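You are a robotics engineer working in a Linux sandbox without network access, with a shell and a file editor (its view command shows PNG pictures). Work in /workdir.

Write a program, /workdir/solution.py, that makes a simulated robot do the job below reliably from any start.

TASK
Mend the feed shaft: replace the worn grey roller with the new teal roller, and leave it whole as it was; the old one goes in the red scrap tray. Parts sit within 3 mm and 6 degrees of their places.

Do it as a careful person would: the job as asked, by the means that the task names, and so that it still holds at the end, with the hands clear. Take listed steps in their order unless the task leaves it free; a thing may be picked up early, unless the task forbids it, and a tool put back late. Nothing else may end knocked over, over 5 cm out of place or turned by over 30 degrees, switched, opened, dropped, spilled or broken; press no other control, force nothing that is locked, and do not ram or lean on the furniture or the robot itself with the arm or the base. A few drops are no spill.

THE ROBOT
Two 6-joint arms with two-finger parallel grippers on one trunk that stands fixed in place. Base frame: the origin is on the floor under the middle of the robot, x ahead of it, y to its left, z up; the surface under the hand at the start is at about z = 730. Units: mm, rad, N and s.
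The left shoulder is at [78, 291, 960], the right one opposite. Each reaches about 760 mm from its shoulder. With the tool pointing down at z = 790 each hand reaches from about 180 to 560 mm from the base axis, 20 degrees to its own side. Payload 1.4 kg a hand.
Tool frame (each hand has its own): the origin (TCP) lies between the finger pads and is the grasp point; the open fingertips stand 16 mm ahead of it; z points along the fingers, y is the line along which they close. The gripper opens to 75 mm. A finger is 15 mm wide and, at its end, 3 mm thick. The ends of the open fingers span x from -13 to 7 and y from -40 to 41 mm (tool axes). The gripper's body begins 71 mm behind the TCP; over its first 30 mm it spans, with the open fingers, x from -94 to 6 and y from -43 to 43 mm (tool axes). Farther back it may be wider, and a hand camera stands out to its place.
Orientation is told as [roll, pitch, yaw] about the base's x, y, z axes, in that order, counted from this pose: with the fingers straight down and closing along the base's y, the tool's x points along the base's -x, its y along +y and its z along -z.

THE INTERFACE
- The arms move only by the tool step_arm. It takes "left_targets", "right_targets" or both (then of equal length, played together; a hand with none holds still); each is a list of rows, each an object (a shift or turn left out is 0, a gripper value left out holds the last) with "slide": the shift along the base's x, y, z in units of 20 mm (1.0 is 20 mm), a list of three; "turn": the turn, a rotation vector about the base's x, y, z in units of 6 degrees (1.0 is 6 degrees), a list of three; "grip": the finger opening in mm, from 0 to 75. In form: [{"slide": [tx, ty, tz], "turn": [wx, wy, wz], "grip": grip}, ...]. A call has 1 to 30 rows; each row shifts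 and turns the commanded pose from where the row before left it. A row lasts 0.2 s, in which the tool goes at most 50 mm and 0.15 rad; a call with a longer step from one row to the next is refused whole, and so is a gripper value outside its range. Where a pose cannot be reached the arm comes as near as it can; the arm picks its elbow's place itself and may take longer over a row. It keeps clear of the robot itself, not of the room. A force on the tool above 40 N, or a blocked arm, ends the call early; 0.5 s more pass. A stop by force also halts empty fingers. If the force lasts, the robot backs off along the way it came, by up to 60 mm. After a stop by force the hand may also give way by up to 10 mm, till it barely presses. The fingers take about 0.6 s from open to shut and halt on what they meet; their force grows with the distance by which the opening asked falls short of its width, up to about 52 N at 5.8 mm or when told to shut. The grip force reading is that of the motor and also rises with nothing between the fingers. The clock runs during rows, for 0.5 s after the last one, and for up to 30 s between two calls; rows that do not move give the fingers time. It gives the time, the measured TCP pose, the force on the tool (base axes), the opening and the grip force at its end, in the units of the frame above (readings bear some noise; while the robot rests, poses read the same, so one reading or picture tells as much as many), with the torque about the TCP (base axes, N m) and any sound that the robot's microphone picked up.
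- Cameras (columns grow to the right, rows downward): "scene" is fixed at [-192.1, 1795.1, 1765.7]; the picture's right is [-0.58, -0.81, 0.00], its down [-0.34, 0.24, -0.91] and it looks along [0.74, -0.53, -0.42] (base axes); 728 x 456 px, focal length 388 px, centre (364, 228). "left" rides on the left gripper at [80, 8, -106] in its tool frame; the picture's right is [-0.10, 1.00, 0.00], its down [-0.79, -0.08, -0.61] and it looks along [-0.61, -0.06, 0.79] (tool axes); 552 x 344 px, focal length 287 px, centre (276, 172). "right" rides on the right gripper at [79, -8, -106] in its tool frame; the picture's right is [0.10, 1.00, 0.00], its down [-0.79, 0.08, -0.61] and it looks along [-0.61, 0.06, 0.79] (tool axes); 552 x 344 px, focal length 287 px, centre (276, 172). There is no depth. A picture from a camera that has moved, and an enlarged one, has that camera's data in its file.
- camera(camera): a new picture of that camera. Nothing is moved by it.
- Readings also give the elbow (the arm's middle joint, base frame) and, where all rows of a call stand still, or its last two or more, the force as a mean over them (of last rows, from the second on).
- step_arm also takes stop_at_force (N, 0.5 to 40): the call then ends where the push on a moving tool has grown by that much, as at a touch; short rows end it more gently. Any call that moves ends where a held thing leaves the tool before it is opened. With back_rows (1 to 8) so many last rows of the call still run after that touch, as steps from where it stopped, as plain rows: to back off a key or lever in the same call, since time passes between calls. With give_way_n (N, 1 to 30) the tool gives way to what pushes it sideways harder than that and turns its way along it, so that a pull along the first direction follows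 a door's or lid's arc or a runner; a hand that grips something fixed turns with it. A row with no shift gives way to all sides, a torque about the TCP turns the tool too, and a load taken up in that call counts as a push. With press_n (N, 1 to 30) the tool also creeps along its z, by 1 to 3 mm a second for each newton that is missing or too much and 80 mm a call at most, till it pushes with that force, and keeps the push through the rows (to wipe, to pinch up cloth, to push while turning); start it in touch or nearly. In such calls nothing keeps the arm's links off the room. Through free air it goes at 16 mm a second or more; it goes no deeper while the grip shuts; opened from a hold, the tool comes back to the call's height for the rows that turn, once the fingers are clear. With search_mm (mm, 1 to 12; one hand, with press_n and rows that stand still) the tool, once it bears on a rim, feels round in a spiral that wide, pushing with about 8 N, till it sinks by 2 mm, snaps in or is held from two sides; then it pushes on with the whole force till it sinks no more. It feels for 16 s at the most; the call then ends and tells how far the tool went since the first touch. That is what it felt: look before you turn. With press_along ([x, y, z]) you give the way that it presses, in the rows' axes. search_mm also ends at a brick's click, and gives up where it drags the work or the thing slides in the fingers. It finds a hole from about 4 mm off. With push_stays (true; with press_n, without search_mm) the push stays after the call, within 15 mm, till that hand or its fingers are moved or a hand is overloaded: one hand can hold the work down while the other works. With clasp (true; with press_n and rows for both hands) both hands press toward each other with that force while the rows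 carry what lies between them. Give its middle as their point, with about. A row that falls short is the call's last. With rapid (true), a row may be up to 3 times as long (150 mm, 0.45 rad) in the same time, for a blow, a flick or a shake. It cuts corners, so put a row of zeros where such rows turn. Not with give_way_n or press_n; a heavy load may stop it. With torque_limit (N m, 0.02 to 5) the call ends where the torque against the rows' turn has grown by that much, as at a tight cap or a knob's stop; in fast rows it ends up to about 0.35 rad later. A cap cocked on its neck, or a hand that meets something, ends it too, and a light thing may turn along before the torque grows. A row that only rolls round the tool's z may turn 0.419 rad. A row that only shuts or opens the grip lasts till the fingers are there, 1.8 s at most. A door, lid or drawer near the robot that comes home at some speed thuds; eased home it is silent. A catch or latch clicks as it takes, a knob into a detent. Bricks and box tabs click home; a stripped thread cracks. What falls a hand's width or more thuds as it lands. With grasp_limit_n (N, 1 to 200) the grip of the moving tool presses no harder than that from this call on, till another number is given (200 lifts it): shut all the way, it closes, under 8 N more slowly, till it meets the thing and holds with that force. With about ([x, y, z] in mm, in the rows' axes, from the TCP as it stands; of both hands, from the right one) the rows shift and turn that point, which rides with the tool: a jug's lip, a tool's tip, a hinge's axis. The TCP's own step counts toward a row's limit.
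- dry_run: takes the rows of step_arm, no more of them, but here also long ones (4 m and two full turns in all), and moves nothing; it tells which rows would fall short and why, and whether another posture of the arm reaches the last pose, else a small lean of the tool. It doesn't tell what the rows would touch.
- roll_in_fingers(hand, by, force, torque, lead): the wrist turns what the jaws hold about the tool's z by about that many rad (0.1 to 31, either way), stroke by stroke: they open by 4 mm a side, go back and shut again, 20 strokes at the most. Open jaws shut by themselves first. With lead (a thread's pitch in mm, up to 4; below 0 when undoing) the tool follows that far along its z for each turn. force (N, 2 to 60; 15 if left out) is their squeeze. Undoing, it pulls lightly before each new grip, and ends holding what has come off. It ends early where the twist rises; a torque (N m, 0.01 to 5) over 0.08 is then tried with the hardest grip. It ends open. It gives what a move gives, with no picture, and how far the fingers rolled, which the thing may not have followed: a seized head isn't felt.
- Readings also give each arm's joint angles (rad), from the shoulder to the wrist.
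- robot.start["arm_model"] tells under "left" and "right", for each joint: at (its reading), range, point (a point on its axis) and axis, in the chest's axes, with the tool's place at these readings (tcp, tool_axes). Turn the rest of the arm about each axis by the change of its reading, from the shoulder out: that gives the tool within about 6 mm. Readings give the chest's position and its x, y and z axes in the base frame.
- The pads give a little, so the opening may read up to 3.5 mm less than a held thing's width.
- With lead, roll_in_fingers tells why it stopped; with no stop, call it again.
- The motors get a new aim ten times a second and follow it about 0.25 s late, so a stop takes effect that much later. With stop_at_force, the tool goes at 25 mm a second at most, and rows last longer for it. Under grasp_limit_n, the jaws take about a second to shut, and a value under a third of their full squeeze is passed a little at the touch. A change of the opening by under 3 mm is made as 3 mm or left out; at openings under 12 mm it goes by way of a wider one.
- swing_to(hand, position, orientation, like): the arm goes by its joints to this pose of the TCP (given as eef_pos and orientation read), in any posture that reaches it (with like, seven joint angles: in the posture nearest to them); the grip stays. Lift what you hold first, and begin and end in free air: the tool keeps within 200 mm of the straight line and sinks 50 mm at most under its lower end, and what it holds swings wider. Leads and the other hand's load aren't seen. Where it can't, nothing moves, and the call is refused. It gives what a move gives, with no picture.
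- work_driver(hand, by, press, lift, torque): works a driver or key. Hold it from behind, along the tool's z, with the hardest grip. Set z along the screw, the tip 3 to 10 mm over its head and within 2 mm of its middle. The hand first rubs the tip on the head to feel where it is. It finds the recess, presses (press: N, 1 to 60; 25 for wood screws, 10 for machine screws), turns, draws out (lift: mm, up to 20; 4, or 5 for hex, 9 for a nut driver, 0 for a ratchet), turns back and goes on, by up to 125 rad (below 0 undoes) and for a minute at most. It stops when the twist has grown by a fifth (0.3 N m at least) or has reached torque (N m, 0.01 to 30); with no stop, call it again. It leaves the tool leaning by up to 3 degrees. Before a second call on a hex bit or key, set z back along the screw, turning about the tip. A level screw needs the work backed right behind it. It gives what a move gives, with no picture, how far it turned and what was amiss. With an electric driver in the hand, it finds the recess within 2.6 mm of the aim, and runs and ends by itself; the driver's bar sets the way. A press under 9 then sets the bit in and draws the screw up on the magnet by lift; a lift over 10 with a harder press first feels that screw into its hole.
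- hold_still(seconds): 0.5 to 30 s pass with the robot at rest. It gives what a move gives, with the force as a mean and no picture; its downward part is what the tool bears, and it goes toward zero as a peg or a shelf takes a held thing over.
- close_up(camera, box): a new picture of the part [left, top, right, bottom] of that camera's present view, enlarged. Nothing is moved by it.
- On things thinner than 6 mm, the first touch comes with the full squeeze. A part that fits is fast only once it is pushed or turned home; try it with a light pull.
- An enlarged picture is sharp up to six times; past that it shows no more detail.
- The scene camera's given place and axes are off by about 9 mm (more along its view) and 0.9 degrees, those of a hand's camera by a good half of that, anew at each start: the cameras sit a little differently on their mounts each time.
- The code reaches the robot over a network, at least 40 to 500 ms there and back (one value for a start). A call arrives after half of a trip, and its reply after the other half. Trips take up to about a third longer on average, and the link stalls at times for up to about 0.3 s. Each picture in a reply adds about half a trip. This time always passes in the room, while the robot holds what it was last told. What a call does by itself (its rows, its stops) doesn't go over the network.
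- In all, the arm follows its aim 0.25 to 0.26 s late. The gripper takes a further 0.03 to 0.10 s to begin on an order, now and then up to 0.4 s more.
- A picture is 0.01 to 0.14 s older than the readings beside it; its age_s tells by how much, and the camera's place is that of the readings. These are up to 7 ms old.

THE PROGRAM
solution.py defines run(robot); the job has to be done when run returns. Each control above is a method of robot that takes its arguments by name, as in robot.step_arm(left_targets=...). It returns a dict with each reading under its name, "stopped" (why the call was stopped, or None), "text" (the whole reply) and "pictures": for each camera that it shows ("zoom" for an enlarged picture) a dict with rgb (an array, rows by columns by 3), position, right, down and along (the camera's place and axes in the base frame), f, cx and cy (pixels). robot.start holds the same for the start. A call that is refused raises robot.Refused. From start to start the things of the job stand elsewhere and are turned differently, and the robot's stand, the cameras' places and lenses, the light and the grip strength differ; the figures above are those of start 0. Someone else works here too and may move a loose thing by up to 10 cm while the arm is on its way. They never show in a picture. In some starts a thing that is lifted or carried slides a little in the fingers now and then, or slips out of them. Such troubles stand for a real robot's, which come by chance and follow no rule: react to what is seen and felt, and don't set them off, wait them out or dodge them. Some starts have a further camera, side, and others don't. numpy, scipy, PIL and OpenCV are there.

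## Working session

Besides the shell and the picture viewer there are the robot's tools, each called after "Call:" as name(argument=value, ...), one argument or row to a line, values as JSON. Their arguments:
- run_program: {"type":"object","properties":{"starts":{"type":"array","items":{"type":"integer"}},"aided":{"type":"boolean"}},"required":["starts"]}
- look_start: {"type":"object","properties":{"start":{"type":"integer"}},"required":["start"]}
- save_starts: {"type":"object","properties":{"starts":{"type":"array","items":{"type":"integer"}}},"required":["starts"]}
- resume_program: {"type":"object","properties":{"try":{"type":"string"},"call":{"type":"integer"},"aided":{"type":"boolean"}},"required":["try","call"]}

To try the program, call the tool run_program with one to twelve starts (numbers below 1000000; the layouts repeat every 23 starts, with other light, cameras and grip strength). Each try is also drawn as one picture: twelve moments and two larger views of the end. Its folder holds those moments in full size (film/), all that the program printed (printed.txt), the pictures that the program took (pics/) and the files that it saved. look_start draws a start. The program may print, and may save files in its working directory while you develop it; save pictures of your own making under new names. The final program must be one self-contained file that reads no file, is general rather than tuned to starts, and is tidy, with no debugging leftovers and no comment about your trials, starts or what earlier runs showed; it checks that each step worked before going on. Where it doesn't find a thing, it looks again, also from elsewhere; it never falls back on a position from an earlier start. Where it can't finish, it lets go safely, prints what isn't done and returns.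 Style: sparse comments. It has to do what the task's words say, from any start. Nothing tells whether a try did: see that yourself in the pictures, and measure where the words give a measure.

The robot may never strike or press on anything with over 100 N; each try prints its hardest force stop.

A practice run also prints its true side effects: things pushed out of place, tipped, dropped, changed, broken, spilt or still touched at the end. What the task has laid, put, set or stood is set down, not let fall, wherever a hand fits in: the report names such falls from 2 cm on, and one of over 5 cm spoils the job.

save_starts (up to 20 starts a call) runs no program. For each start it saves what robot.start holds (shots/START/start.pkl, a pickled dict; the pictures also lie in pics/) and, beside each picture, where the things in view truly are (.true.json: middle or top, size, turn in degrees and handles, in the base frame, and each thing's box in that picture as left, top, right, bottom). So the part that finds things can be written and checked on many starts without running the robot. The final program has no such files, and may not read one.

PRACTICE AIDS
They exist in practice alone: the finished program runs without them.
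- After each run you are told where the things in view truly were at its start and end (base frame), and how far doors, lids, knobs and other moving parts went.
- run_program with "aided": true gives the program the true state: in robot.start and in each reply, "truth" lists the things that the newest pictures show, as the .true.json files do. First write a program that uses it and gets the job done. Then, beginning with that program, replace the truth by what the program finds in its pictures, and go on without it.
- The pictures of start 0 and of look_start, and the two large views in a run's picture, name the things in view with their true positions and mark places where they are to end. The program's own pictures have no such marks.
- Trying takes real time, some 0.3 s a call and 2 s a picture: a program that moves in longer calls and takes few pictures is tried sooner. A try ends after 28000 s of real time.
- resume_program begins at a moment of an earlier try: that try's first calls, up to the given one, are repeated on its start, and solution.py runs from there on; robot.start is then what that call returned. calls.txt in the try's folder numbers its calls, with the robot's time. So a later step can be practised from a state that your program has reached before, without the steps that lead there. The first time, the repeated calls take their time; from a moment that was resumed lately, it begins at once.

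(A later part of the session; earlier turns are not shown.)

```bash
cd /workdir; cat src/d_hand.py; cat src/f_plan.py
```

```text
Shot = namedtuple("Shot", "picture camera read q gap beside")


class Hand:
    def __init__(self, robot, side, sounds):
        start = robot.start
        self.robot, self.side, self.sounds, self.other = robot, side, sounds, None
        self.arm = Arm(start["arm_model"][side], Pose(start["chest position"], np.array(start["chest axes"]).T))
        self.shoulder = self.arm.points[0]
        self.offsets, self.lag, self.mount = np.zeros(6), np.zeros(6), Pose()
        self.white = white_of(start["pictures"][side]["rgb"])
        self.note(start)
        self.command = self.read
        self.whole = self.load = self.seen = self.held = None
        self.least_gap, self.blocked = 0, False
        self.home = Pose([260, np.sign(self.shoulder[1]) * 340, TABLE + 230], attitude(0, rad(10)))

    def note(self, reply):
        side = self.side
        turn = Rotation.from_euler("xyz", reply[side + "_orientation"]).as_matrix()
        self.read = Pose(reply[side + "_eef_pos"], turn @ attitude(0, 0))
        self.q = np.array(reply[side + "_joint angles"])[JOINTS]
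        self.gap, self.force = reply[side + "_finger_gap"], np.array(reply[side + "_ft_force"])

    def drift(self, q):
        """What takes the tool's pose as read to its pose in the world."""
        return self.arm.forward(q + self.offsets)[0] * self.arm.forward(q)[0].inv

    @property
    def pose(self):
        return self.drift(self.q) * self.read

    @property
    def lost_load(self):
        return self.load and self.gap < self.least_gap

    def yaw_to(self, point):
        return bearing((point - self.shoulder).T)

    def aim(self, goal, push=(0, 0, 0)):
        """The command that holds the tool at goal while it pushes with that force."""
        q = self.q + self.arm.inverse(goal)[0] - self.arm.inverse(self.pose)[0]
        tool, jacobian = self.arm.forward(q)
        bent = self.arm.forward(q + jacobian[:3].T @ push / 1000 / JOINT_STIFFNESS)[0]
        wanted = bent * tool.inv * self.drift(q).inv * goal
        return Pose(wanted.p + self.lag[:3], spin(self.lag[3:]) @ wanted.R)

    def play(self, rows, **options):
        """Runs the rows and tells whether all of them were carried out."""
        for first in range(0, len(rows), 30):
            try:
                reply = self.robot.step_arm(**{self.side + "_targets": rows[first:first + 30]}, **options)
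            except self.robot.Refused as refusal:
                self.rebase()
                raise Trouble(f"a move was refused: {refusal}") from None
            self.note(reply)
            self.other.note(reply)
            self.sounds += [sound for sound in reply.get("heard", "").split(", ") if sound in ("snap", "pop")]
            self.blocked = bool(reply["stopped"])
            done = not self.blocked and "out of reach" not in reply["text"]
            if not done:
                self.rebase()
            if self.lost_load:
                raise Trouble(f"the {self.load.name} slipped out of the {self.side} hand")
            if not done:
                return False
        return True

    def rebase(self):
        self.command = Pose(self.read.p + self.lag[:3], spin(self.lag[3:]) @ self.read.R)

    def move(self, *goals, step=40, push=(0, 0, 0), learn=0.4, rest=1, **options):
        """Goes through the goals by at most step a row; learn is the share of the final miss to allow for later."""
        rows = []
        for goal in goals:
            command = self.aim(goal, push)
            shift, turn = command.p - self.command.p, spin_of(command.R @ self.command.R.T)
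            count = int(max(norm(shift) / step, norm(turn) / 0.12)) + 1
            rows += [{"slide": (shift / count / 20).tolist(), "turn": (turn / count / rad(6)).tolist()}] * count
            self.command = command
        done = self.play(rows + [{}] * rest, **options)
        if done:
            lag = np.r_[self.command.p - self.read.p, spin_of(self.command.R @ self.read.R.T)]
            self.lag += learn * (lag - self.lag)
        return done

    def raised(self, pose, height):
        """The pose lifted to a height, with the fingers leaning out or in as far as the reach demands."""
        hinge = heading(self.yaw_to(pose.p) - np.pi / 2)
        place = pose.p + UP * max(height - pose.p[2], 0)
        poses = [Pose(place, spin(hinge * lean) @ pose.R) for lean in rad([0, 12, -15, 24, -30, 40, -45])]
        return next((pose for pose in poses if self.arm.reaches(pose, 0.06)), poses[0])

    def travel(self, goal, alone=True):
        """Goes up, across above everything on the table, and down to the goal; alone, the other hand makes room."""
        if alone:
            self.other.withdraw()
        for extra in (0, 70):
            here = self.pose
            height = max(TABLE + 185, min(here.p[2], goal.p[2])) + extra
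            first, last = self.raised(here, height), self.raised(goal, height)
            route = [first, self.raised(first.toward(last, 0.5), height), last] * (not alike(here, goal, 60, 0.3))
            if self.move(*route, goal, step=22 if self.load else 40) or alike(self.pose, goal, 15, 0.1):
                return
            if self.blocked:
                break
        self.arm.missed = self.arm.missed[-3:] + [goal]
        raise Trouble(f"the {self.side} hand didn't get where it should")

    def withdraw(self):
        if norm(self.pose.p - self.home.p) > 30:
            self.travel(self.home, alone=False)

    def viewpoints(self, point, distance, turn):
        """Poses from which the camera sees a point clear of the fingers."""
        for share, pitch in product((1, 0.5, 0), rad([15, 25, 5, -5, 35, -15])):
            pose = looking_at(point, distance, self.yaw_to(point) + share * turn, pitch, rad(22))
            if self.arm.reaches(pose):
                yield pose

    def approach(self, goal, back, within=1.4, tries=3):
        """Comes to the goal the same way at each try, so that the joints' friction can be allowed for."""
        for _ in range(tries):
            self.move(goal + back, step=15, learn=0, rest=0)
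            self.move(goal, step=4, learn=0.7)
            if norm(self.pose.p - goal.p) < within:
                return

    def feel_down(self, force, depth=0, **options):
        """Lets the load sink as far as it goes under a light push."""
        self.play([{}] * min(3 + int(depth / 2.5), 30), press_n=force, press_along=[0, 0, -1], **options)
        self.rebase()

    def grip(self, opening):
        self.load = None
        self.play([{"grip": float(min(opening, 75))}, {}, {}], grasp_limit_n=200)

    def squeeze(self, force):
        self.play([{"grip": 0.0}, {}], grasp_limit_n=force)

    def close_on(self, part, place):
        opening = self.gap
        self.grip(0)
        held = part.pinched(self.pose.inv * place, self.gap)
        width = np.ptp(held(part.corners)[:, 1])
        if not min(width, part.body.radius + part.body.flat) - 4.5 < self.gap < max(width, 2 * part.body.radius) + 2:
            self.grip(opening)
            raise Trouble(f"the fingers missed the {part.name}")
        self.load, self.seen, self.held = part, held, held
        self.least_gap = min(self.gap - 4, 10)  # fingers that lose a part may shut on the shaft instead

    def carrying(self, place):
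        """The tool pose that brings the load to a place."""
        return place * self.held.inv

    def touch_down(self, goal):
        """Lowers the load till it bears on something, and tells how far above the goal that was."""
        for force in (4, 6, 9):
            self.move(goal - 8 * UP, step=2, learn=0, rest=0, stop_at_force=force)
            if self.pose.p[2] - goal.p[2] < 3:
                break
        return self.pose.p[2] - goal.p[2]

    def slide(self, goal):
        """Draws the load up the shaft, easing it free where it binds; if it won't come, it is lowered again."""
        start, way = self.pose, unit(goal.p - self.pose.p)
        self.move(goal + way * min(5 - norm(goal.p - self.pose.p), 0), step=3, learn=0, rest=0)
        for attempt in range(6):
            if self.move(goal, step=5, learn=0, stop_at_force=6 + attempt):
                return
            here = goal - way * (norm(goal.p - self.pose.p) + 2)
            self.rock(here, way, rad(3))
        self.touch_down(start)
        raise Trouble(f"the {self.load.name} sticks on the shaft")

    def rock(self, tool, axis, angle, **options):
        """Turns the load to and fro about its middle."""
        middle = (tool * self.held).p
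        turns = [Pose(middle, spin(axis * angle * k)) * Pose(-middle) for k in (0, 1, -1, 0)]
        self.move(*[turn * tool for turn in turns], step=2, learn=0, **options)

    def shoot(self, point=None, span=None):
        """A picture, enlarged to span millimetres from top to bottom round the point if one is given."""
        if point is None:
            self.whole = self.framed(self.robot.camera(camera=self.side)["pictures"][self.side])
            return self.whole
        whole = self.view(self.whole._replace(read=self.read, q=self.q), bare=True)
        half = whole.size / 2 * np.clip(span / whole.grain(point) / whole.size[1], 1 / 6, 1)
        middle = np.clip(whole.project(point), half, whole.size - half)
        box = np.round(np.r_[middle - half, middle + half]).astype(int).tolist()
        return self.framed(self.robot.close_up(camera=self.side, box=box)["pictures"]["zoom"])

    def framed(self, picture):
        axes = Rotation.from_matrix(np.array([picture[k] for k in ("right", "down", "along")]).T).as_matrix()
        picture = dict(picture, rgb=np.uint8(np.minimum(picture["rgb"] / self.white + 0.5, 255)))
        return Shot(picture, self.read.inv * Pose(picture["position"], axes), self.read, self.q, self.gap,
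                    (self.other.read, self.other.q, self.other.gap))

    def view(self, shot, bare=False):
        tool = self.drift(shot.q) * shot.read
        read, q, gap = shot.beside
        blocks = [] if bare else gripper_blocks(tool, shot.gap)[1:] + gripper_blocks(self.other.drift(q) * read, gap)
        return View(shot.picture, tool * self.mount * shot.camera, blocks)

    def look(self, point=None, span=None):
        return self.view(self.shoot(point, span))

    def calibrate_mount(self, shots):
        """Finds where the camera truly sits from the outline of the fingers."""
        views = [View(shot.picture, shot.camera) for shot in shots]
        shape = partial(finger_outline, shots[0].gap)
        shifts = grid((14, 0.7), (14, 0.7), (18, 2)) @ views[0].camera.R.T
        widest = sorted(views, key=lambda view: view.focal)[:3]
        start = Pose(shifts[sum(match(view, shape, Pose(), shifts) for view in widest).argmax()])
        found = fit(views, shape, start, (5, 5, 0.006, 0.006), (4, 3, 2, 2))
        self.mount = found.pose.inv
        return found.quality


def calibrate_joints(hands, sightings, guess):
    """Finds the joint offsets that make all sightings (hand, shot, stand in tool axes) agree on one upright stand."""
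    def misses(x):
        for hand, offsets in zip(hands, x[2:].reshape(-1, 6)):
            hand.offsets = offsets.copy()
        middle = np.r_[x[:2], TABLE + 60]
        seen = [hand.drift(shot.q) * shot.read * stand for hand, shot, stand in sightings]
        return np.concatenate([np.r_[pose(60 * UP) - middle, 150 * pose.axis[:2]] for pose in seen] + [x[2:] / 0.05])

    start = np.r_[guess[:2], np.zeros(6 * len(hands))]
    best = least_squares(misses, start, loss="soft_l1", f_scale=1.5, x_scale=np.r_[1, 1, [0.003] * 6 * len(hands)]).x
    return np.r_[best[:2], TABLE], np.median(np.abs(misses(best)))
OPENING = 20  # how much wider than a part the fingers open

# the tool's pose in the part's frame, the part's width there, and a penalty for being off square
Grasp = namedtuple("Grasp", "tool width skew")


def grasps(part):
    """The ways of holding an upright part by its sides."""
    radius, flat = part.body.radius, part.body.flat

    def grasp(yaw, width, centre=0.0, skew=0.0):
        return Grasp(tip_at([centre, 0, part.hold] - 3 * heading(yaw), yaw, part.pitch), width, skew)

    if not part.flatted:
        return [grasp(rad(yaw), 2 * radius) for yaw in (range(15, 360, 30) if part.keyed else range(0, 360, 10))]
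    return ([grasp(rad(end + skew), 2 * radius, skew=rad(abs(skew)) / 4)
             for end in (0, 180) for skew in (-22, -11, 0, 11, 22)]
            + [grasp(rad(yaw), radius + flat, (flat - radius) / 2) for yaw in (-90, 90)])


def loose_grasps(part, place):
    """The ways of taking a part by its sides or ends however it lies, with the fingertips just clear of the surface."""
    floor, middle = part.foot(place)[2], UP * (part.body.low + part.body.high) / 2
    lean = bearing(place.axis if abs(place.axis[2]) < 0.99 else place.R[:, 0])
    for yaw, pitch in product(lean + rad(np.arange(0, 360, 10)), rad([52, 45, 36, 25, 10, -10, -25])):
        axes = attitude(yaw, pitch)
        across = axes[:, 1] @ place.R
        by_ends, skew = abs(across[2]) > 0.7, min(abs(across[2]), norm(across[:2]))
        if skew < (0.25 if by_ends else 0.1):
            extent = (part.corners - middle) @ across
            tool = Pose(place(middle + across * (extent.max() + extent.min()) / 2) - 9 * axes[:, 2], axes)
            tool += UP * max(floor + 2.5 - tool([TIP, TIP * [-1, 1, 1]])[:, 2].min(), 0)
            on_corner = part.flatted and 0.38 < abs(across[0]) < 0.99
            yield Grasp(place.inv * tool, np.ptp(extent), 3 * skew + 0.5 * by_ends + 0.6 * on_corner)


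def release_pitches(part, held, standing, either_end):
    """Tool pitches at which a part that is let go ends standing, or else on its side, as (its lean, pitch)."""
    if abs(held.axis[1]) > 0.7:
        return [] if standing else [(0, rad(25)), (0, rad(10))]
    level, options = np.arctan2(-held.axis[0], -held.axis[2]), set()
    turns, leeway = ((0, 180)[:1 + either_end], 25) if standing else ((-90, 90), 7 if part is GEAR else 18)
    for best, (low, high) in product(wrap(level + rad(turns)), rad([(-38, 56), (-32, 50), (-26, 44), (-20, 38)])):
        options.add((abs(best - np.clip(best, low, high)), np.clip(best, low, high)))
    return sorted(option for option in options if option[0] < rad(leeway))


def all_release_pitches(part, held):
    return [pitch for standing in (True, False) for _, pitch in release_pitches(part, held, standing, part.reversible)]


def facing(tool):
    """The yaw of a tool pose."""
    return bearing(tool.R[:, 1]) - np.pi / 2


def strain(hand, tool, lean=0.0):
    """How far a tool pose is turned from the arm's easiest yaw."""
    return abs(wrap(facing(tool) - hand.yaw_to(tool.p) - lean))


def stretch(hand, spots, yaws, pitch):
    """How far tool poses at these spots and yaws lie outside the arm's comfortable range."""
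    ways = np.stack([np.cos(yaws), np.sin(yaws)], -1)
    wrist, camera = (spots[:, None, :2] + ways * (attitude(0, pitch) @ point)[0] for point in (WRIST, CAMERA))
    away = norm(wrist - hand.shoulder[:2])
    return np.max([away - 480 - 130 * min(pitch, 0), 240 - away, 240 - camera[..., 0], 0 * away], 0) / 40


def settled(part, axes):
    """How a part comes to rest when it is let go so turned."""
    if part.reversible and axes[2, 2] < -0.7:
        axes = axes * [1, -1, -1]
    return swing(axes[:, 2], UP) @ axes if axes[2, 2] > 0.7 else axes


class Planner(Cell):
    def touches(self, points, margin, part=None):
        """Which points come within a margin of the loose things other than a part."""
        hit = self.over_tray(points, 8 + margin) & (points[:, 2] < TABLE + 38) & (part is not WORN)
        for other, place in self.places.items():
            if other is not part:
                near = norm((points - place(other.middle))[:, :2]) < other.body.radius + margin
                hit |= near & (points[:, 2] < place(other.corners)[:, 2].max() + 4 + margin)
        return hit

    def fits(self, hand, tool, gap, part, landing=False):
        """Whether the hand can come down to a pose and touch nothing but the part; a landing needs more room."""
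        if strain(hand, tool) > rad(80) or norm((tool.p - hand.other.home.p)[:2]) < 225:
            return False
        points, margin = tool(gripper_points(round(gap))), max(7 - 2 * self.setbacks, 1) + 5 * landing
        height = points[:, 2] - TABLE
        apart = norm((points - self.stand.p)[:, :2]) - margin
        hit = (height < -4) | (apart < 22) & (height < 140 + margin) | (apart < 46) & (height < 20 + margin)
        hit |= self.touches(points, margin, part) & ~(self.over_tray(points, -12) & self.over_tray(tool.p[None], -12))
        room, board = self.table.at(points)
        if landing:
            hit |= (room < 4) & (board > -24) & (height < BOARD) | self.unknown_ground(points)
            hit |= self.table.foreign[self.table.index(points)] & (height < 38)
        else:
            hit |= (board > 0) & (height < BOARD - 3 - self.setbacks)
            hit |= self.unknown_ground(points) & (norm(points[:, :2]) > norm(tool.p[:2]) + 70)
        return (not hit.any() and hand.arm.reaches(tool, 0.14 if landing else 0.1)
                and hand.arm.reaches(tool + 60 * UP, 0.09 if landing else 0.05))

    def spots(self, part):
        """Free places on the table or the board, the handiest first."""
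        spots = self.stand.p + grid((260, 14), (420, 14), (0, 1))
        room, board = self.table.at(spots)
        spots[:, 2] = TABLE + BOARD * (board > 0)
        room, apart = np.maximum(room, board - 4), norm(spots - self.stand.p)
        good = (room > part.body.radius + 16) & (apart > 88) & ~self.over_tray(spots, 35)
        good &= (norm(spots[:, :2]) < norm(self.stand.p[:2]) + 40) | (board > 0)
        for other, place in self.places.items():
            if other is not part:
                good &= norm((spots - place(other.middle))[:, :2]) > max(56 - 4 * self.setbacks, 44)
        for point in self.avoided:
            good &= norm((spots - point)[:, :2]) > 45
        cost = apart - 3 * np.minimum(room, 50) - np.minimum(self.table.inland[self.table.index(spots)], 125)
        cost += 0.3 * np.abs(norm((spots - self.left.shoulder)[:, :2]) - 450)
        return spots[good][np.argsort(cost[good])]

    def landings(self, hand, part, held, gap, pitch, spots):
        """Poses at which the hand, so pitched, can let go of a part that sits thus in its fingers."""
        options = sorted(product(range(len(spots)), range(-60, 61, 10)), key=lambda pair: pair[0] + pair[1] ** 2 / 50)
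        for index, turn in options:
            spot = spots[index]
            place = part.resting(spot, attitude(hand.yaw_to(spot) + rad(turn), pitch) @ held.R)
            if self.fits(hand, place * held.inv, gap + OPENING, part, landing=len(spots) > 1):
                yield place

    def landing_in_tray(self, hand):
        for pitch in all_release_pitches(WORN, hand.held):
            for place in self.landings(hand, WORN, hand.held, hand.gap, pitch, [self.tray]):
                return place
        raise Trouble("the tray is out of reach")

    def shaft_grasps(self, part, hands):
        """The hands and grasps that suit a part on the shaft, the easiest first."""
        options = []
        for hand, grasp in product(hands, grasps(part)):
            lean = -np.sign(hand.shoulder[1]) * rad(10 + 15 * self.variation)
            options.append((strain(hand, self.seat(part) * grasp.tool, lean) + grasp.skew, hand, grasp))
        for cost, hand, grasp in sorted(options, key=lambda option: option[0]):
            tools = [self.seat(part, height) * grasp.tool for height in (part.seat, SHAFT_TOP + 30)]
            tools.append(tools[0] - 50 * heading(facing(tools[0])))
            if cost < rad(52) and all(hand.arm.reaches(tool) for tool in tools):
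                yield hand, grasp

    def suiting(self, part):
        """The hands and grasps with which a part may go on to where it belongs."""
        if part is WORN:
            return [(self.left, grasp) for grasp in grasps(part)]
        return list(self.shaft_grasps(part, self.hands if part is NEW else [self.left]))

    def taker(self, part, place, suiting, limit=70):
        """The first of these hands and grasps that can take the part where it stands, and the part's pose."""
        options = [(hand, grasp, place) for hand, grasp in suiting if stands(place)]
        if not part.keyed:
            options = [(hand, grasp, upright(place.p, place.yaw + rad(turn)))
                       for hand, grasp, _ in options[:1] for turn in sorted(range(-180, 180, 10), key=abs)]
        for most, (hand, grasp, place) in product((40, limit), options):
            tool = place * grasp.tool
            if strain(hand, tool) < rad(most) and self.fits(hand, tool, grasp.width + OPENING, part):
                return hand, grasp, place
        return None

    def either_end(self, part):
        """Whether a part may be stood on either end, as they are alike and it isn't known which was its top."""
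        return part.reversible and self.places[part].axis @ self.tops.get(part, UP) < 0.5

    def next_effort(self, part, axes, suiting, spots, yaws):
        """How awkward the next grasp is after letting go at each spot and yaw; axes is the part's turn at yaw zero."""
        standing = axes[2, 2] > 0.7
        if not standing:
            ways = [(hand, yaws + bearing(-end * axes[:, 2]), 0)
                    for hand in self.hands for end in (1, -1)[:1 + self.either_end(part)]]
        elif part.keyed:
            ways = [(hand, yaws + facing(Pose(R=axes) * grasp.tool), grasp.skew) for hand, grasp in suiting]
        else:
            ways = [(self.left, 0 * yaws + self.left.yaw_to(spots)[:, None], 0)]
        return np.min([wrap(yaw - hand.yaw_to(spots)[:, None]) ** 2 + skew
                       + stretch(hand, spots, yaw, part.pitch if standing else rad(45)) for hand, yaw, skew in ways], 0)

    def relays(self, part, source, suiting, standing):
        """The ways to move a part and leave it standing, or else lying, as (hand, grasp, landing), easiest first."""
        spots, turns, options = self.spots(part), rad(np.arange(-70, 71, 10)), []
        spots = np.vstack([spots[:30:2], spots[30::3]])
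        awkward = np.linspace(0, 0.4, len(spots))[:, None] + 0.5 * turns ** 2
        for hand, grasp in product(self.hands, loose_grasps(part, source)):
            tool, pitches = source * grasp.tool, release_pitches(part, grasp.tool.inv, standing, self.either_end(part))
            if not pitches or not self.fits(hand, tool, grasp.width + OPENING, part):
                continue
            effort = 0.5 * strain(hand, tool) ** 2 + 0.2 * abs(tool.axis[2] + 0.8) + grasp.skew + awkward
            yaws = hand.yaw_to(spots)[:, None] + turns
            for lean, pitch in pitches:
                axes = settled(part, attitude(0, pitch) @ grasp.tool.inv.R)
                costs = effort + 2 * (lean + stretch(hand, spots, yaws, pitch))
                costs += self.next_effort(part, axes, suiting, spots, yaws)
                options += [(row.min(), hand, grasp, spot, yaw[row.argmin()], pitch)
                            for row, spot, yaw in zip(costs, spots, yaws)]
        for _, hand, grasp, spot, yaw, pitch in sorted(options, key=lambda option: option[0])[:6000]:
            place = part.resting(spot, attitude(yaw, pitch) @ grasp.tool.inv.R)
            if self.fits(hand, place * grasp.tool, grasp.width + OPENING, part, landing=True):
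                yield hand, grasp, place

    def plan_relay(self, part):
        """A hand, grasp and landing after which the part can be taken where it belongs, or at least be stood up."""
        source, suiting = self.places[part], self.suiting(part)
        for standing in (True, False):
            first, tried = None, [source]
            for hand, grasp, place in islice(self.relays(part, source, suiting, standing), 400):
                rest = part.resting(part.foot(place), settled(part, place.R))
                if len(tried) > 30 or any(alike(rest, other, 25, 0.15) for other in tried):
                    continue
                if self.taker(part, rest, suiting, 55) if standing else any(self.relays(part, rest, suiting, True)):
                    return hand, grasp, place
                first, tried = first or (hand, grasp, place), tried + [rest]
            if first:
                return first
        self.lose(part, source(part.middle))
        del self.tops[part]
        raise Trouble(f"the {part.name} is out of reach")

    def holding_pose(self, hand):
        """Where the hand's shut fingertips press on the stand's foot from the side."""
        for turn, pitch in product((0, 12, -10, 24, 36), (55, 45)):
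            yaw = hand.yaw_to(self.stand.p) + rad(turn)
            axes = attitude(yaw, rad(pitch), rad(-90))
            tool = Pose(self.stand.p + (BASE_TOP + 2) * UP - 19 * heading(yaw) - 16 * axes[:, 2], axes)
            points = tool(gripper_points(0)) - 12 * heading(yaw)
            if hand.arm.reaches(tool, 0.05) and not self.touches(points, 8).any():
                return tool
        raise Trouble("the stand can't be held down")

    def lookouts(self, hand, tools, gap):
        """Poses from which the other hand sees the shaft's tip from the side, clear of this one at these poses."""
        taken = KDTree(np.vstack([tool(gripper_points(round(gap))) for tool in tools]))
        links, arm = KDTree(np.vstack([hand.arm.skeleton(tool) for tool in tools])), hand.other.arm
        for distance, spread, pitch in product((310, 350, 400), (75, 65, 85, 55, 100, 45), (28, 22, 38, 14)):
            yaw = facing(tools[0]) + np.sign(hand.shoulder[1]) * rad(spread)
            pose = looking_at(self.stand.p + 75 * UP, distance, yaw, rad(pitch), rad(40))
            points = pose(gripper_points(75))
            if (taken.query(points)[0].min() > 25 and self.clear_above(points) and arm.reaches(pose, 0.05)
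                    and links.query(arm.skeleton(pose))[0].min() > 125):
                yield pose
```

```bash
cd /workdir; cat src/a_base.py src/b_shapes.py; cat /tmp/ed.py; cat /tmp/ld.py; cat devlib.py exp_main.py
```

```text
"""Replace the worn roller of the feed shaft and put the shaft together again.

World frame: the robot's base frame, with each arm's joint errors calibrated out by sight.
A part's frame has its origin at the middle of its lower end, z along its axis and x toward its flat.
"""
from collections import namedtuple
from copy import copy
from dataclasses import dataclass
from functools import cached_property, lru_cache, partial, reduce
from itertools import combinations, islice, product

import cv2
import numpy as np
from scipy.optimize import least_squares
from scipy.spatial import ConvexHull, KDTree
from scipy.spatial.transform import Rotation

TABLE = 730.0
UP = np.array([0.0, 0.0, 1.0])
CAMERA, WRIST = np.array([80, 0, -106]), np.array([0, 0, -210])  # in tool axes
JOINTS = [0, 1, 3, 4, 5, 6]
JOINT_STIFFNESS = np.array([300, 300, 300, 22, 22, 22.0])  # N m / rad
LEAST_ELBOW_BEND = 0.48
rad = np.radians


class Trouble(Exception):
    pass


def norm(v):
    return np.sqrt(np.square(v).sum(-1))


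def unit(v):
    return v / np.maximum(norm(v), 1e-9)[..., None]


def wrap(angle):
    return (angle + np.pi) % (2 * np.pi) - np.pi


def heading(angle):
    return np.array([np.cos(angle), np.sin(angle), 0.0])


def bearing(v):
    return np.arctan2(v[1], v[0])


def spin(vector):
    return cv2.Rodrigues(np.asarray(vector, float))[0]


def spin_of(matrix):
    return Rotation.from_matrix(matrix).as_rotvec()


def swing(a, b):
    """The smallest rotation that takes direction a to direction b."""
    axis = np.cross(a, b)
    return spin(unit(axis) * np.arctan2(norm(axis), a @ b))


def attitude(yaw, pitch, roll=0.0):
    """Tool axes with the fingers leaning from straight down toward yaw, then rolled about themselves."""
    return spin(UP * yaw) @ spin([0, -pitch, 0]) @ np.diag([-1.0, 1, -1]) @ spin(UP * roll)


class Pose:
    def __init__(self, p=(0, 0, 0), R=np.eye(3)):
        self.p, self.R = np.array(p, float), np.array(R, float)

    def __call__(self, points):
        return np.asarray(points, float) @ self.R.T + self.p

    def __mul__(self, other):
        return Pose(self(other.p), self.R @ other.R)

    def __add__(self, shift):
        return Pose(self.p + shift, self.R)

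    def __sub__(self, shift):
        return Pose(self.p - shift, self.R)

    @property
    def inv(self):
        return Pose(-self.p @ self.R, self.R.T)

    @property
    def axis(self):
        return self.R[:, 2]

    @property
    def yaw(self):
        return bearing(swing(self.axis, UP) @ self.R[:, 0])

    def nudged(self, x):
        """Shifted by x[:3] and turned by x[3:], both in its own axes."""
        return self * Pose(x[:3], spin(x[3:]))

    def turned(self, angle):
        return Pose(self.p, self.R @ spin(UP * angle))

    def toward(self, other, share):
        return Pose(self.p + share * (other.p - self.p), spin(share * spin_of(other.R @ self.R.T)) @ self.R)


def alike(a, b, distance, angle):
    return norm(a.p - b.p) < distance and np.trace(a.R.T @ b.R) > 1 + 2 * np.cos(angle)


def upright(p, yaw=0.0):
    return Pose(p, spin(UP * yaw))


def stands(place):
    return place.axis[2] > np.cos(rad(8))


class Arm:
    def __init__(self, model, chest):
        self.at = np.array(model["at"])[JOINTS]
        self.low, self.high = np.array(model["range"])[JOINTS].T
        self.points = chest(model["point"])[JOINTS]
        self.axes = unit(np.array(model["axis"])[JOINTS] @ chest.R.T)
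        self.tool = chest * Pose(model["tcp"], Rotation.from_matrix(np.array(model["tool_axes"]).T).as_matrix())
        self.missed = []

    def chain(self, q):
        """The tool's pose, and the places and directions of the joints' axes."""
        link, points, axes = Pose(), [], []
        for point, axis, angle in zip(self.points, self.axes, q - self.at):
            points.append(link(point))
            axes.append(link.R @ axis)
            turn = spin(axis * angle)
            link = link * Pose(point - turn @ point, turn)
        return link * self.tool, points, axes

    def forward(self, q):
        """The tool's pose and its Jacobian."""
        tool, points, axes = self.chain(q)
        return tool, np.hstack([np.cross(axes, tool.p - points), axes]).T

    def inverse(self, goal):
        """Joint angles for a pose, and by how much they miss it."""
        q = self.at.copy()
        q[0] += self.axes[0][2] * wrap(bearing(goal.p - self.points[0]) - bearing(self.points[3] - self.points[0]))
        q[3:] = 0.7, np.pi / 2, 0
        weight = np.array([1, 1, 1, 200, 200, 200])
        for _ in range(30):
            tool, jacobian = self.forward(q)
            miss = weight * np.r_[goal.p - tool.p, spin_of(goal.R @ tool.R.T)]
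            if norm(miss) < 0.02:
                break
            jacobian = jacobian * weight[:, None]
            step = np.linalg.solve(jacobian.T @ jacobian + 20 * np.eye(6), jacobian.T @ miss)
            q = np.clip(q + step * min(1, 0.5 / np.abs(step).max()), self.low, self.high)
        return q, norm(miss)

    def skeleton(self, goal):
        """Points along the arm's links when the tool is at the goal."""
        joints = [*self.chain(self.inverse(goal)[0])[1], goal(-90 * UP)]
        return np.linspace(joints[:-1], joints[1:], 12).reshape(-1, 3)

    def meets_body(self, goal, margin=0):
        camera, wrist = goal([CAMERA, WRIST])
        return (camera[0] < 205 + margin and camera[2] < 900 + margin or goal.p[0] < 230 + margin and goal.p[2] < 870
                or norm((camera - self.points[0])[:2]) < 115 + margin and camera[2] < 1020 or wrist[0] < 110 + margin)

    def reaches(self, goal, margin=0.1):
        if (self.meets_body(goal, 200 * margin) or norm(goal(WRIST) - self.points[0]) > 560
                or any(alike(goal, pose, 40, 0.25) for pose in self.missed)):
            return False
        q, miss = self.inverse(goal)
        return miss < 1 and min(*(q - self.low), *(self.high - q), q[2] - LEAST_ELBOW_BEND) > margin


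# edges, the outlines to rely on: s sides, b bottom, t top, n near rim, c corners of the flat, o mouth of a bore
Solid = namedtuple("Solid", "radius low high edges colour bevels flat", defaults=(None, (0, 0), np.inf))
ROUND_BORE, KEYED_BORE = Solid(4.3, 0, 0, "o"), Solid(4.3, 0, 0, "o", flat=3.3)


@dataclass(eq=False)
class Part:
    name: str
    solids: list
    seat: float  # height of its lower end above the table when on the shaft
    hold: float  # height of the fingertips on it
    pitch: float = rad(30)
    reversible: bool = True

    def __post_init__(self):
        self.body = self.solids[0]
        self.colour = next(solid.colour for solid in self.solids if solid.colour)
        self.length = max(solid.high for solid in self.solids)
        self.middle = UP * self.length / 2
        self.flatted = self.body.flat < self.body.radius
        self.keyed = any(solid.flat < solid.radius for solid in self.solids)

    @cached_property
    def corners(self):
        return corners_of(self.solids)

    def resting(self, point, axes):
        """Its pose when it touches a level surface with its middle above a point of it."""
        return Pose(point - np.r_[(axes @ self.middle)[:2], (self.corners @ axes[2]).min()], axes)

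    def foot(self, pose):
        """The point below its middle, level with its lowest corner."""
        return np.r_[pose(self.middle)[:2], pose(self.corners)[:, 2].min()]

    def pinched(self, held, gap):
        """Its pose in the tool's frame once the pads have squared and centred it."""
        across = held.R[1]
        by_flat = self.flatted and gap < self.body.radius + self.body.flat + 1
        square = across * ([0, 0, 1] if abs(across[2]) > 0.7 else [1, 0, 0] if by_flat else [1, 1, 0])
        held = Pose(held(self.middle), held.R @ swing(unit(square), across)) * Pose(-self.middle)
        extent = held(self.corners)[:, 1]
        return held - np.array([0, extent.max() + extent.min(), 0]) / 2

    def levelled(self, pose):
        """The same pose, but exactly on end or on its side if it is nearly so."""
        rise = abs(pose.axis[2])
        axis = unit(pose.axis * [rise < 0.98, rise < 0.98, rise > 0.19])
        return Pose(pose(self.middle), swing(pose.axis, axis) @ pose.R) * Pose(-self.middle)

    def rests(self):
        """The ways in which it can be turned when it lies still."""
        turns = [spin(UP * yaw) for yaw in rad(np.arange(0, 360, 15))]
        ends = [np.eye(3)] + [spin([np.pi, 0, 0])] * (not self.reversible)
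        sides = [spin([0, -np.pi / 2, 0])] + [spin([0, np.pi / 2, 0])] * self.flatted
        return (turns if self.flatted else ends) + [turn @ side for side in sides for turn in turns]


def bored(solids, bore):
    return solids + [bore, bore._replace(low=solids[-1].high, high=solids[-1].high)]


def roller(name, colour):
    solids = [Solid(18, 0.5, 29.5, "sbtnc", colour, flat=10), Solid(8.4, 29.5, 30, "t", None, (0, 0.4))]
    return Part(name, bored(solids, KEYED_BORE), 30, 11, rad(36))


WORN, NEW = roller("worn grey roller", "grey"), roller("new teal roller", "teal")
SPACER = Part("spacer", bored([Solid(7.5, 0, 16, "sbt", "yellow", (0.3, 0.5))], ROUND_BORE), 60, 4)
FEED = Part("feed roller", bored([Solid(12, 0.7, 25.3, "sbt", "black", (0.9, 0.9)),
                                  Solid(8, 25.3, 26, "tn", None, (0, 0.4))], ROUND_BORE), 76, 8)
GEAR = Part("gear", bored([Solid(16.9, 0, 8, "s"), Solid(8, 8, 14, "sbtn", "grey", (0, 0.4))], KEYED_BORE),
            102, 2, reversible=False)
CAP = Part("cap", [Solid(8.5, 0, 14, "sbt", "blue", (0.3, 1.2)), ROUND_BORE], 117, 3, reversible=False)
MENDED = [NEW, SPACER, FEED, GEAR, CAP]
TEETH, FIRST_GAP = 32, rad(-1.5)  # the gear's teeth, and where a gap lies from its key

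BOARD, BASE_TOP, SHAFT_TOP = 9.0, 18.0, 124.0
THREADED = SHAFT_TOP - 12
STAND = [Solid(45, 2, BASE_TOP, "st", "dark", (0, 2.5)), Solid(11, BASE_TOP, 20, ""), Solid(7.5, 20, 30, "")]

# a finger's corners as (x, thickness, z) in tool axes
FINGER_EDGES = [[(5.3, 0, 16), (-5.4, 0, 16), (-19.5, 0, -0.6), (-34.3, 0, -26.2)],
                [(5.3, 0, 16), (5.7, 2.66, 16), (5.85, 7.57, -11.5), (5.8, 19.1, -38.6)]]
FINGER_BLOCKS = [[(6, 3, 16), (-6, 3, 16), (-20, 5, 0), (6, 8, -12), (-38, 14, -27), (6, 15, -27)],
                 [(-38, 14, -27), (6, 15, -27), (-95, 20, -49), (6, 38, -52), (-95, 38, -60)]]
TIP = np.array([5.5, 0, 16])
CAMERA_BLOCK = [(x, y, z) for x, z in ((0, -100), (0, -130), (96, -88), (96, -124)) for y in (-24, 24)]
PALM = [(x, y, z) for x in (-95, 8) for y in (-45, 45) for z in (-100, -61)]


def assembly(parts):
    """The stand with these parts on its shaft."""
    solids = [s._replace(low=s.low + part.seat, high=s.high + part.seat)
              for part in parts for s in part.solids if s.edges != "o"]
    bare = solids[-1].high if solids else STAND[-1].high
    return STAND + solids + [Solid(4, bare, SHAFT_TOP - 1.5, "st", flat=3)] * (bare < SHAFT_TOP)


def unkeyed(solids):
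    """The same solids without the outlines that depend on their turn."""
    return [solid._replace(edges="") if solid.flat < solid.radius else solid for solid in solids]


def roller_in(solids):
    """The same solids with only the outline of the flatted roller."""
    return [solid if solid.radius > solid.flat > 5 else solid._replace(edges="") for solid in solids]


@lru_cache(None)
def section(solid):
    """Points round a solid's cross-section and the outward normals there."""
    corner = np.arccos(min(solid.flat / solid.radius, 1))
    angle = np.linspace(corner, 2 * np.pi - corner, 180)
    normals = np.c_[np.cos(angle), np.sin(angle), 0 * angle]
    rim = solid.radius * normals
    if corner:
        rim = np.vstack([rim, np.linspace(rim[-1], rim[0], 70)])
        normals = np.vstack([normals, np.tile([1.0, 0, 0], (70, 1))])
    return rim, normals


def corners_of(solids):
    return np.vstack([section(solid)[0][::5] + z * UP for solid in solids for z in (solid.low, solid.high)])


def solid_edges(solid, eye, step):
    rim, normals = section(solid)
    along = normals[:, [1, 0, 2]] * [-1, 1, 0]
    ahead = ((eye - rim) * normals).sum(1)
    facing = ahead > 0
    turning = facing != np.roll(facing, 1)
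    usable = np.arange(len(rim)) % max(1, round(step * 29 / solid.radius)) == 0
    if solid.edges == "o":
        out = UP if solid.high else -UP
        above = eye @ out - solid.high
        usable &= above > 0.2 * norm(eye)
        key = norm(rim) < solid.radius - 0.01
        mouth, sunk = usable & ~key, usable & (key | (above > ahead))
        points = np.vstack([(rim + 0.7 * normals)[mouth], (rim - 0.7 * out)[sunk]]) + solid.high * UP
        return points, np.vstack([along[mouth], along[sunk]])
    usable[(np.flatnonzero(turning)[:, None] + np.arange(-4, 4)) % len(rim)] = False
    lines = turning & ("s" in solid.edges)
    if "c" in solid.edges:
        lines[[0, 180]] |= facing[[0, 180]]
    low, high = solid.low + solid.bevels[0] + 0.7, solid.high - solid.bevels[1] - 0.7
    points = [(rim[lines, None] + np.arange(low, high, step)[:, None] * UP).reshape(-1, 3)]
    tangents = [np.tile(UP, (len(points[0]), 1))]
    for mark, height, sign, bevel in zip("bt", (solid.low, solid.high), (-1, 1), solid.bevels):
        above = sign * (eye[2] - height)
        keep = usable & (mark in solid.edges) & ((facing != (above > 0)) | (above > 0) & ("n" in solid.edges))
        inner = ((ahead + above > 0) != (above > 0))[:, None]
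        points.append((rim + height * UP - bevel * np.where(inner, normals, sign * UP))[keep])
        tangents.append(along[keep])
    return np.vstack(points), np.vstack(tangents)


def in_sight(points, eye, solid, solids):
    """Which points of one solid the others leave visible."""
    others = [other[:3] for other in solids if other is not solid and "o" not in (solid.edges, other.edges)]
    radius, low, high = np.reshape(others, (-1, 3)).T[..., None]
    way = eye - points
    ends = (np.array([low + 0.3, high - 0.3]) - points[:, 2]) / (way[:, 2] + 1e-9)
    first, last = np.maximum(ends.min(0), 0), ends.max(0)
    nearest = -(points * way)[:, :2].sum(1) / (way[:, :2] ** 2).sum(1)
    at = points[:, :2] + np.clip(nearest, first, np.maximum(first, last))[..., None] * way[:, :2]
    return ~((last > first) & (norm(at) < radius + 0.5)).any(0)


def outline(solids, eye, step):
    """Points on the visible edges of stacked cylinders, and the tangents there."""
    points, tangents = [np.zeros((0, 3))], [np.zeros((0, 3))]
    for solid in solids:
        if solid.edges:
            marks, along = solid_edges(solid, eye, step)
            seen = in_sight(marks, eye, solid, solids)
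            points.append(marks[seen])
            tangents.append(along[seen])
    return np.vstack(points), np.vstack(tangents)


def patches(solids, eye):
    """For each coloured solid, its colour and visible points on its surface."""
    for solid in solids:
        if solid.colour:
            radius = min(solid.radius, solid.flat)
            ring = radius * np.array([heading(bearing(eye) + a) for a in (-0.6, 0, 0.6, -1.6, 1.6)])
            points = np.vstack([ring[:3] + UP * (solid.low + k * (solid.high - solid.low)) for k in (0.3, 0.7)]
                               + [0.85 * ring + UP * solid.high])
            points = points[in_sight(points, eye, solid, solids)]
            if len(points):
                yield solid.colour, points


def finger_outline(gap, eye, _step):
    points, tangents = [], []
    for side in (-1, 1):
        for corners in FINGER_EDGES[int(side * eye[1] > gap / 2 - 8):]:
            corners = (np.array(corners) + [0, gap / 2, 0]) * [1, side, 1]
            for a, b in zip(corners, corners[1:]):
                share = np.linspace(0.15, 0.85, 2 + int(norm(b - a) / 3))[:, None]
                points.append(a + share * (b - a))
                tangents.append(unit(b - a) + 0 * share)
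    return np.vstack(points), np.vstack(tangents)


def gripper_corners(gap):
    blocks = [np.array(CAMERA_BLOCK), np.array(PALM) * [1, 1 + gap / 112, 1]]
    for block in map(np.array, FINGER_BLOCKS):
        block = np.vstack([block, block * [1, 0, 1]]) + [0, gap / 2, 0]
        blocks += [block, block * [1, -1, 1]]
    return blocks


def gripper_blocks(pose, gap):
    """The gripper as convex blocks, its camera first, each given by its bounding planes."""
    return [ConvexHull(pose(block)).equations for block in gripper_corners(gap)]


@lru_cache(None)
def gripper_points(gap):
    points = [a + share * (b - a) for block in gripper_corners(gap) for a, b in combinations(block, 2)
              for share in np.linspace(0, 1, 2 + int(norm(b - a) / 15))]
    return np.array(points)


def tip_at(point, yaw, pitch):
    """The tool pose that puts the lowest corners of the fingers on either side of a point."""
    axes = attitude(yaw, pitch)
    return Pose(point - axes @ TIP, axes)


def looking_at(point, distance, yaw, pitch, ahead):
    """The tool pose whose camera has a point at that distance, and at an angle ahead of where the fingers point."""
    axes = attitude(yaw, pitch)
    return Pose(point - distance * attitude(yaw, pitch + ahead)[:, 2] - axes @ CAMERA, axes)
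def edit(path, *pairs):
    path='/workdir/'+path; s=open(path).read()
    for a,b in pairs:
        assert s.count(a)==1,(path,a,s.count(a)); s=s.replace(a,b)
    open(path,'w').write(s)
def between(path,a,b,new):
    path='/workdir/'+path; s=open(path).read(); i=s.index(a); j=s.index(b,i) if b else len(s); open(path,'w').write(s[:i]+new+s[j:])
import sys,pickle,numpy as np,cv2
sys.path.insert(0,'/workdir'); import rp
G=rp.namespace(); globals().update({k:v for k,v in G.items() if not k.startswith('__')})
fit=G['_fit']
_c={}
def load(run):
    if run not in _c:
        if len(_c)>1: _c.clear()
        st=pickle.load(open('/workdir/runs/'+run+'/states.pkl','rb')); _c[run]=(pickle.load(open('/workdir/runs/'+run+'/rec.pkl','rb')),st[0],st[1])
    return _c[run]
def views_at(run,call,k=0):
    log,states,fits=load(run); n,vs,shape,pose,q,share=[f for f in fits if f[0]==call][k]
    return [View(rp.picture(G,log,c),wet(cam),list(b)) for c,cam,b in vs],wet(shape),wet(pose)
def job_at(run,n):
    log,states,fits=load(run); n=max(k for k in states if k<=n)
    class R: start=Spy.thaw(None,log[0][2]); Refused=KeyError; mark=staticmethod(lambda:None)
    c=Job(R)
    for o,d in zip((c,c.left,c.right),states[n]): o.__dict__.update({k:v for k,v in wet(d,c).items() if k!='squeeze'})
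    return c
def view_of(run,call):
    log=load(run)[0]; c=job_at(run,call); h=getattr(c,log[call][1]['camera'])
    return h.view(h.framed(rp.picture(G,log,call)))
import re
RUNS=['042_start%d'%s for s in (4,6,7,8,11,14,15,16,17,19,32,41)]
def events(run,name):
    return [(int(m.group(1)),l.strip()) for l in open('/workdir/runs/'+run+'/printed.txt') if (m:=re.match(r'\[(\d+)\] +'+name+r'\b',l))]
def replayer(run,n):
    """job in its state after call n, whose picture calls return the following recorded pictures"""
    log=load(run)[0]; c=job_at(run,n); pos=[n]
    def nxt(**k):
        pos[0]+=1
        while log[pos[0]][0]=='step_arm': pos[0]+=1
        return {'pictures':{list(log[pos[0]][2]['pictures'])[0]:rp.picture(G,log,pos[0])}}
    class R: camera=close_up=staticmethod(nxt); mark=staticmethod(lambda:None)
    for h in c.hands:
        h.robot=R; h.note([r for nm,k,r in log[:n+1] if nm=='step_arm'][-1])
    R.job=c; G['FITS'].clear(); G['QUIET'][0]=True
    return c
def label(im,t,x=1):
    m=int(im.shape[1]*(1-x)/2); im=im[:,m:im.shape[1]-m].copy(); cv2.putText(im,t,(3,14),0,.5,(0,255,255)); return im
def last_fit(k=-1):
    n,vs,shape,r=G['FITS'][k]; return vs,shape,r
import pickle, time
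np.set_printoptions(precision=2, suppress=True, linewidth=200)


def overlay(view, shape, pose, s=1, reach=2.5):
    im = cv2.resize((255 * (view.rgb[..., ::-1] / 255.) ** .7).astype('u1'), None, fx=s, fy=s, interpolation=cv2.INTER_CUBIC)
    P, T, _ = seen_edges(view, shape, pose, 3 * view.grain(pose.p))
    if len(P):
        q, n, w = view.edges(pose(P), T @ pose.R.T, reach); u = view.project(pose(P)); e = ((u - q) * n).sum(1)
        for a, b, c in zip(u, e, w):
            cv2.circle(im, tuple(np.round((a + .5) * s - .5).astype(int).tolist()), 1 if s > 1 else 0, (0, 255, 0) if abs(b) < 1 and c > .3 else (0, 0, 255), -1)
    return im


def sheet(ims, out, cols=3):
    h = max(i.shape[0] for i in ims); w = max(i.shape[1] for i in ims)
    M = np.zeros(((len(ims) + cols - 1) // cols * h, cols * w, 3), 'u1')
    for k, i in enumerate(ims):
        M[k // cols * h:k // cols * h + i.shape[0], k % cols * w:k % cols * w + i.shape[1]] = i
    cv2.imwrite(out, M)


def ps(p):
    return '%s tilt %s%s yaw %.0f' % (p.p.round(1), np.degrees(p.axis[:2]).round(1), '' if p.axis[2] > .9 else ' z%.2f' % p.axis[2], np.degrees(p.yaw))


NC, MOST = [0], [560]


class Done(BaseException):
    pass


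PARTS = dict(WORN=WORN, NEW=NEW, SPACER=SPACER, FEED=FEED, GEAR=GEAR, CAP=CAP)


def dry(x):
    t = type(x).__name__
    if t == 'Pose': return ('@P', x.p, x.R)
    if t == 'Part': return ('@T', x.name)
    if t == 'Hand': return ('@H', x.side)
    if t == 'Solid': return ('@O', tuple(x))
    if t == 'TableMap': return ('@M', x.__dict__)
    if t == 'Shot': return ('@S', dry(list(x._replace(picture=dict(x.picture, rgb=None)))))
    if t == 'dict': return {dry(k): dry(v) for k, v in x.items()}
    if t in ('list', 'tuple', 'set'): return type(x)(dry(v) for v in x)
    return x


def wet(x, job=None):
    if type(x) is tuple and x and isinstance(x[0], str) and x[0][:1] == '@':
        if x[0] == '@P': return Pose(*x[1:])
        if x[0] == '@T': return next(p for p in PARTS.values() if p.name == x[1])
        if x[0] == '@H': return getattr(job, x[1])
        if x[0] == '@O': return Solid(*x[1])
        if x[0] == '@M': m = TableMap.__new__(TableMap); m.__dict__.update(x[1]); return m
        if x[0] == '@S':
            s = Shot(*wet(x[1])); s.picture['rgb'] = np.zeros((344, 552, 3), 'u1'); return s
    if type(x) is dict: return {wet(k, job): wet(v, job) for k, v in x.items()}
    if type(x) in (list, tuple, set): return type(x)(wet(v, job) for v in x)
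    return x


def state_of(c):
    return [dry({k: v for k, v in o.__dict__.items() if k not in ('robot', 'arm')}) for o in (c, c.left, c.right)]


class Spy:
    """Records every reply and state. past=(run, n): starts from that run's state after call n; robot None: replays the rest."""
    def __init__(s, robot, past=None):
        s.robot, s.states, s.past = robot, {}, []
        s.Refused = getattr(robot, 'Refused', KeyError)
        if past:
            old = pickle.load(open('/workdir/' + past[0] + '/rec.pkl', 'rb')); n = past[1]
            s.log = old[:n + 1]; s.start = s.thaw(old[0][2]); NC[0] = n
            if robot is None: s.past = old[n + 1:]
            s.job = c = Job(s); s.last = s.thaw(old[n][2])
            if n:
                s.states = {k: v for k, v in pickle.load(open('/workdir/' + past[0] + '/states.pkl', 'rb'))[0].items() if k <= n}
                for o, d in zip((c, c.left, c.right), s.states[n]): o.__dict__.update(wet(d, c))
                c.left.sounds = c.right.sounds = c.sounds
        else:
            s.last = s.start = robot.start; s.log = [('start', {}, s.freeze(s.start))]; NC[0] = 0
            s.job = Job(s)

    def freeze(s, r):
        return dict(r, pictures={k: dict(p, rgb=cv2.imencode('.png', p['rgb'])[1].tobytes()) for k, p in r.get('pictures', {}).items()})

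    def thaw(s, r):
        return dict(r, pictures={k: dict(p, rgb=cv2.imdecode(np.frombuffer(p['rgb'], 'u1'), 1)) for k, p in r.get('pictures', {}).items()})

    def mark(s):
        s.states[NC[0]] = state_of(s.job)

    def save(s):
        pickle.dump(s.log, open('rec.pkl', 'wb'))
        pickle.dump((s.states, [(n, [(v, dry(c), b) for v, c, b in vs], dry(shape), dry(r.pose), r.quality, r.share)
                                for n, vs, shape, r in FITS if not callable(shape)]), open('states.pkl', 'wb'))

    def __getattr__(s, name):
        def call(**kw):
            while s.past and name in ('camera', 'close_up') and s.past[0][0] == 'step_arm':
                s.log.append(s.past.pop(0)); NC[0] += 1; print('  (replay skips a move)')
            if s.past and name == 'step_arm' and s.past[0][0] != name:
                print('  (replay drops a move)'); return s.thaw([x for x in s.log if x[0] == name][-1][2])
            if s.past:
                item = s.past.pop(0); r = s.thaw(item[2])
            elif s.robot is None or NC[0] > MOST[0]:
                raise Done()
            else:
                r = getattr(s.robot, name)(**kw); item = (name, kw, s.freeze(r))
            s.log.append(item); NC[0] += 1; s.last = r
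            for p in r.get('pictures', {}).values(): p['call'] = NC[0]
            ex = [l for l in r['text'].split('\n') if l and not l.startswith(('left_', 'right_', 'time_s', 'chest', 'left joints', 'right joints', 'head pan', 'stops so far'))]
            if name not in ('camera', 'close_up') and (ex or r['stopped']):
                print('  !', NC[0], str(r['stopped'])[:18] if 'as was asked' in str(r['stopped']) else ' | '.join(ex).replace('; the commanded pose is now the measured one', '')[:220], [e for e in ex if 'heard' in e] if 'as was asked' in str(r['stopped']) else '')
            return r
        return call


def marking(cls, *names):
    for name in names:
        def wrapped(s, *a, _f=getattr(cls, name), **k):
            try: return _f(s, *a, **k)
            finally: (s if isinstance(s, Hand) else s.left).robot.mark()
        setattr(cls, name, wrapped)


marking(Hand, 'move', 'grip', 'close_on', 'feel_down', 'shoot')
_view_init = View.__init__


def view_init(s, picture, *a):
    _view_init(s, picture, *a); s.call = picture.get('call')


View.__init__ = view_init


def recorded(body, past=None):
    def run(robot):
        import sys
        spy = Spy(robot, past); t = time.process_time(); old = sys.stdout
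        if robot is not None: sys.stdout = open('log.txt', 'w', buffering=1)
        try:
            body(spy.job)
        except (Done, Trouble) as e:
            import traceback; say('END', repr(e), [f.name for f in traceback.extract_tb(e.__traceback__) if f.name != 'wrapped'][2:])
        finally:
            spy.save(); say('cpu %.0f MB %d' % (time.process_time() - t, __import__('resource').getrusage(0).ru_maxrss / 1024))
            if sys.stdout is not old:
                sys.stdout.close(); sys.stdout = old; print(*[l[:110] for l in open('log.txt').read().split('\n') if 'Setback' in l or 'undone' in l or 'END' in l][-5:], sep='\n')
    return run


QUIET = [False]


def say(*a):
    if not QUIET[0]: print('[%d]' % NC[0], *a)


def truth(robot, *names):
    return [(t['name'][-9:], t.get('centre'), t.get('yaw'), t.get('tilt')) for t in robot.last.get('truth', []) if any(n in t['name'] for n in names)]




def show(x):
    if isinstance(x, Pose): return '<' + ps(x) + '>'
    if isinstance(x, Hand): return x.side[0].upper()
    if isinstance(x, Part): return x.name.split()[-2 if 'roller' in x.name else -1]
    if isinstance(x, Grasp): return 'G(yaw %.0f pitch %.0f)' % (np.degrees(facing(x.tool)), np.degrees(np.arccos(-x.tool.axis[2])))
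    if isinstance(x, float): return '%.1f' % x
    if isinstance(x, (View, list, tuple)): return type(x).__name__
    return str(x)


FITS = []


def trace(cls, *names, enter=False):
    for name in names:
        def wrapped(s, *a, _f=getattr(cls, name), _n=name, **k):
            if enter: s.left.robot.mark(); say(_n, *map(show, a))
            n = len(FITS); r = _f(s, *a, **k)
            (s if isinstance(s, Hand) else s.left).robot.mark()
            h = next((x for x in (s,) + a if isinstance(x, Hand)), None)
            part = next((x for x in a if isinstance(x, Part)), None)
            if _n in ('gauge', 'feel_down', 'ease_on'): c = h.robot.job; x = show(c.load_on_stand(h))
            elif _n in ('sight', 'inspect'): x = show(s.places.get(part, a[1] if _n == 'inspect' else None))
            elif _n in ('survey', 'find_stand'): x = '%s %s %d' % (show(s.stand), s.tray, len(s.stack))
            elif _n == 'find_tray': x = s.tray
            elif _n == 'see_load': x = show(h.held.inv)
            else: x = ''
            if not enter: say('  ', _n, '' if r is None or isinstance(r, View) else show(r), x, 'q', np.array([f[3].quality for f in FITS[n:]][-3:]), *(['F', h.force.round(0), 'gap', h.gap] if h else []))
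            return r
        setattr(cls, name, wrapped)


_fit = fit


def fit(views, shape, *a, **k):
    r = _fit(views, shape, *a, **k); FITS.append((NC[0], [(v.call, v.camera, list(v.blocks)) for v in views], shape, r)); return r


_flat_turn = Cell.flat_turn


def flat_turn(s, view):
    r = _flat_turn(s, view)
    if NEW in s.stack: say('   flat_turn %.1f' % np.degrees(r))
    return r


Cell.flat_turn = flat_turn
trace(Job, 'pick', 'set_down', 'take_off', 'scrap', 'put_on', 'press_on_top', 'press_by_sides', 'true_up', 'reach_for', 'push_cap', 'find', 'recover', 'check', enter=True)
trace(Job, 'see_load', 'sight', 'inspect', 'sight_stand', 'gauge', 'pull_cap', 'hold_stand', 'find_tray', 'seated', 'survey', 'find_stand', 'threaded', 'watch')
trace(Hand, 'touch_down', 'close_on', 'feel_down'); trace(Job, 'ease_on')
MOST[0] = 700


def body(c):
    c.work(); c.finish(); say('undone', list(c.left_undone()), 'setbacks', c.setbacks)


run = recorded(body)
```

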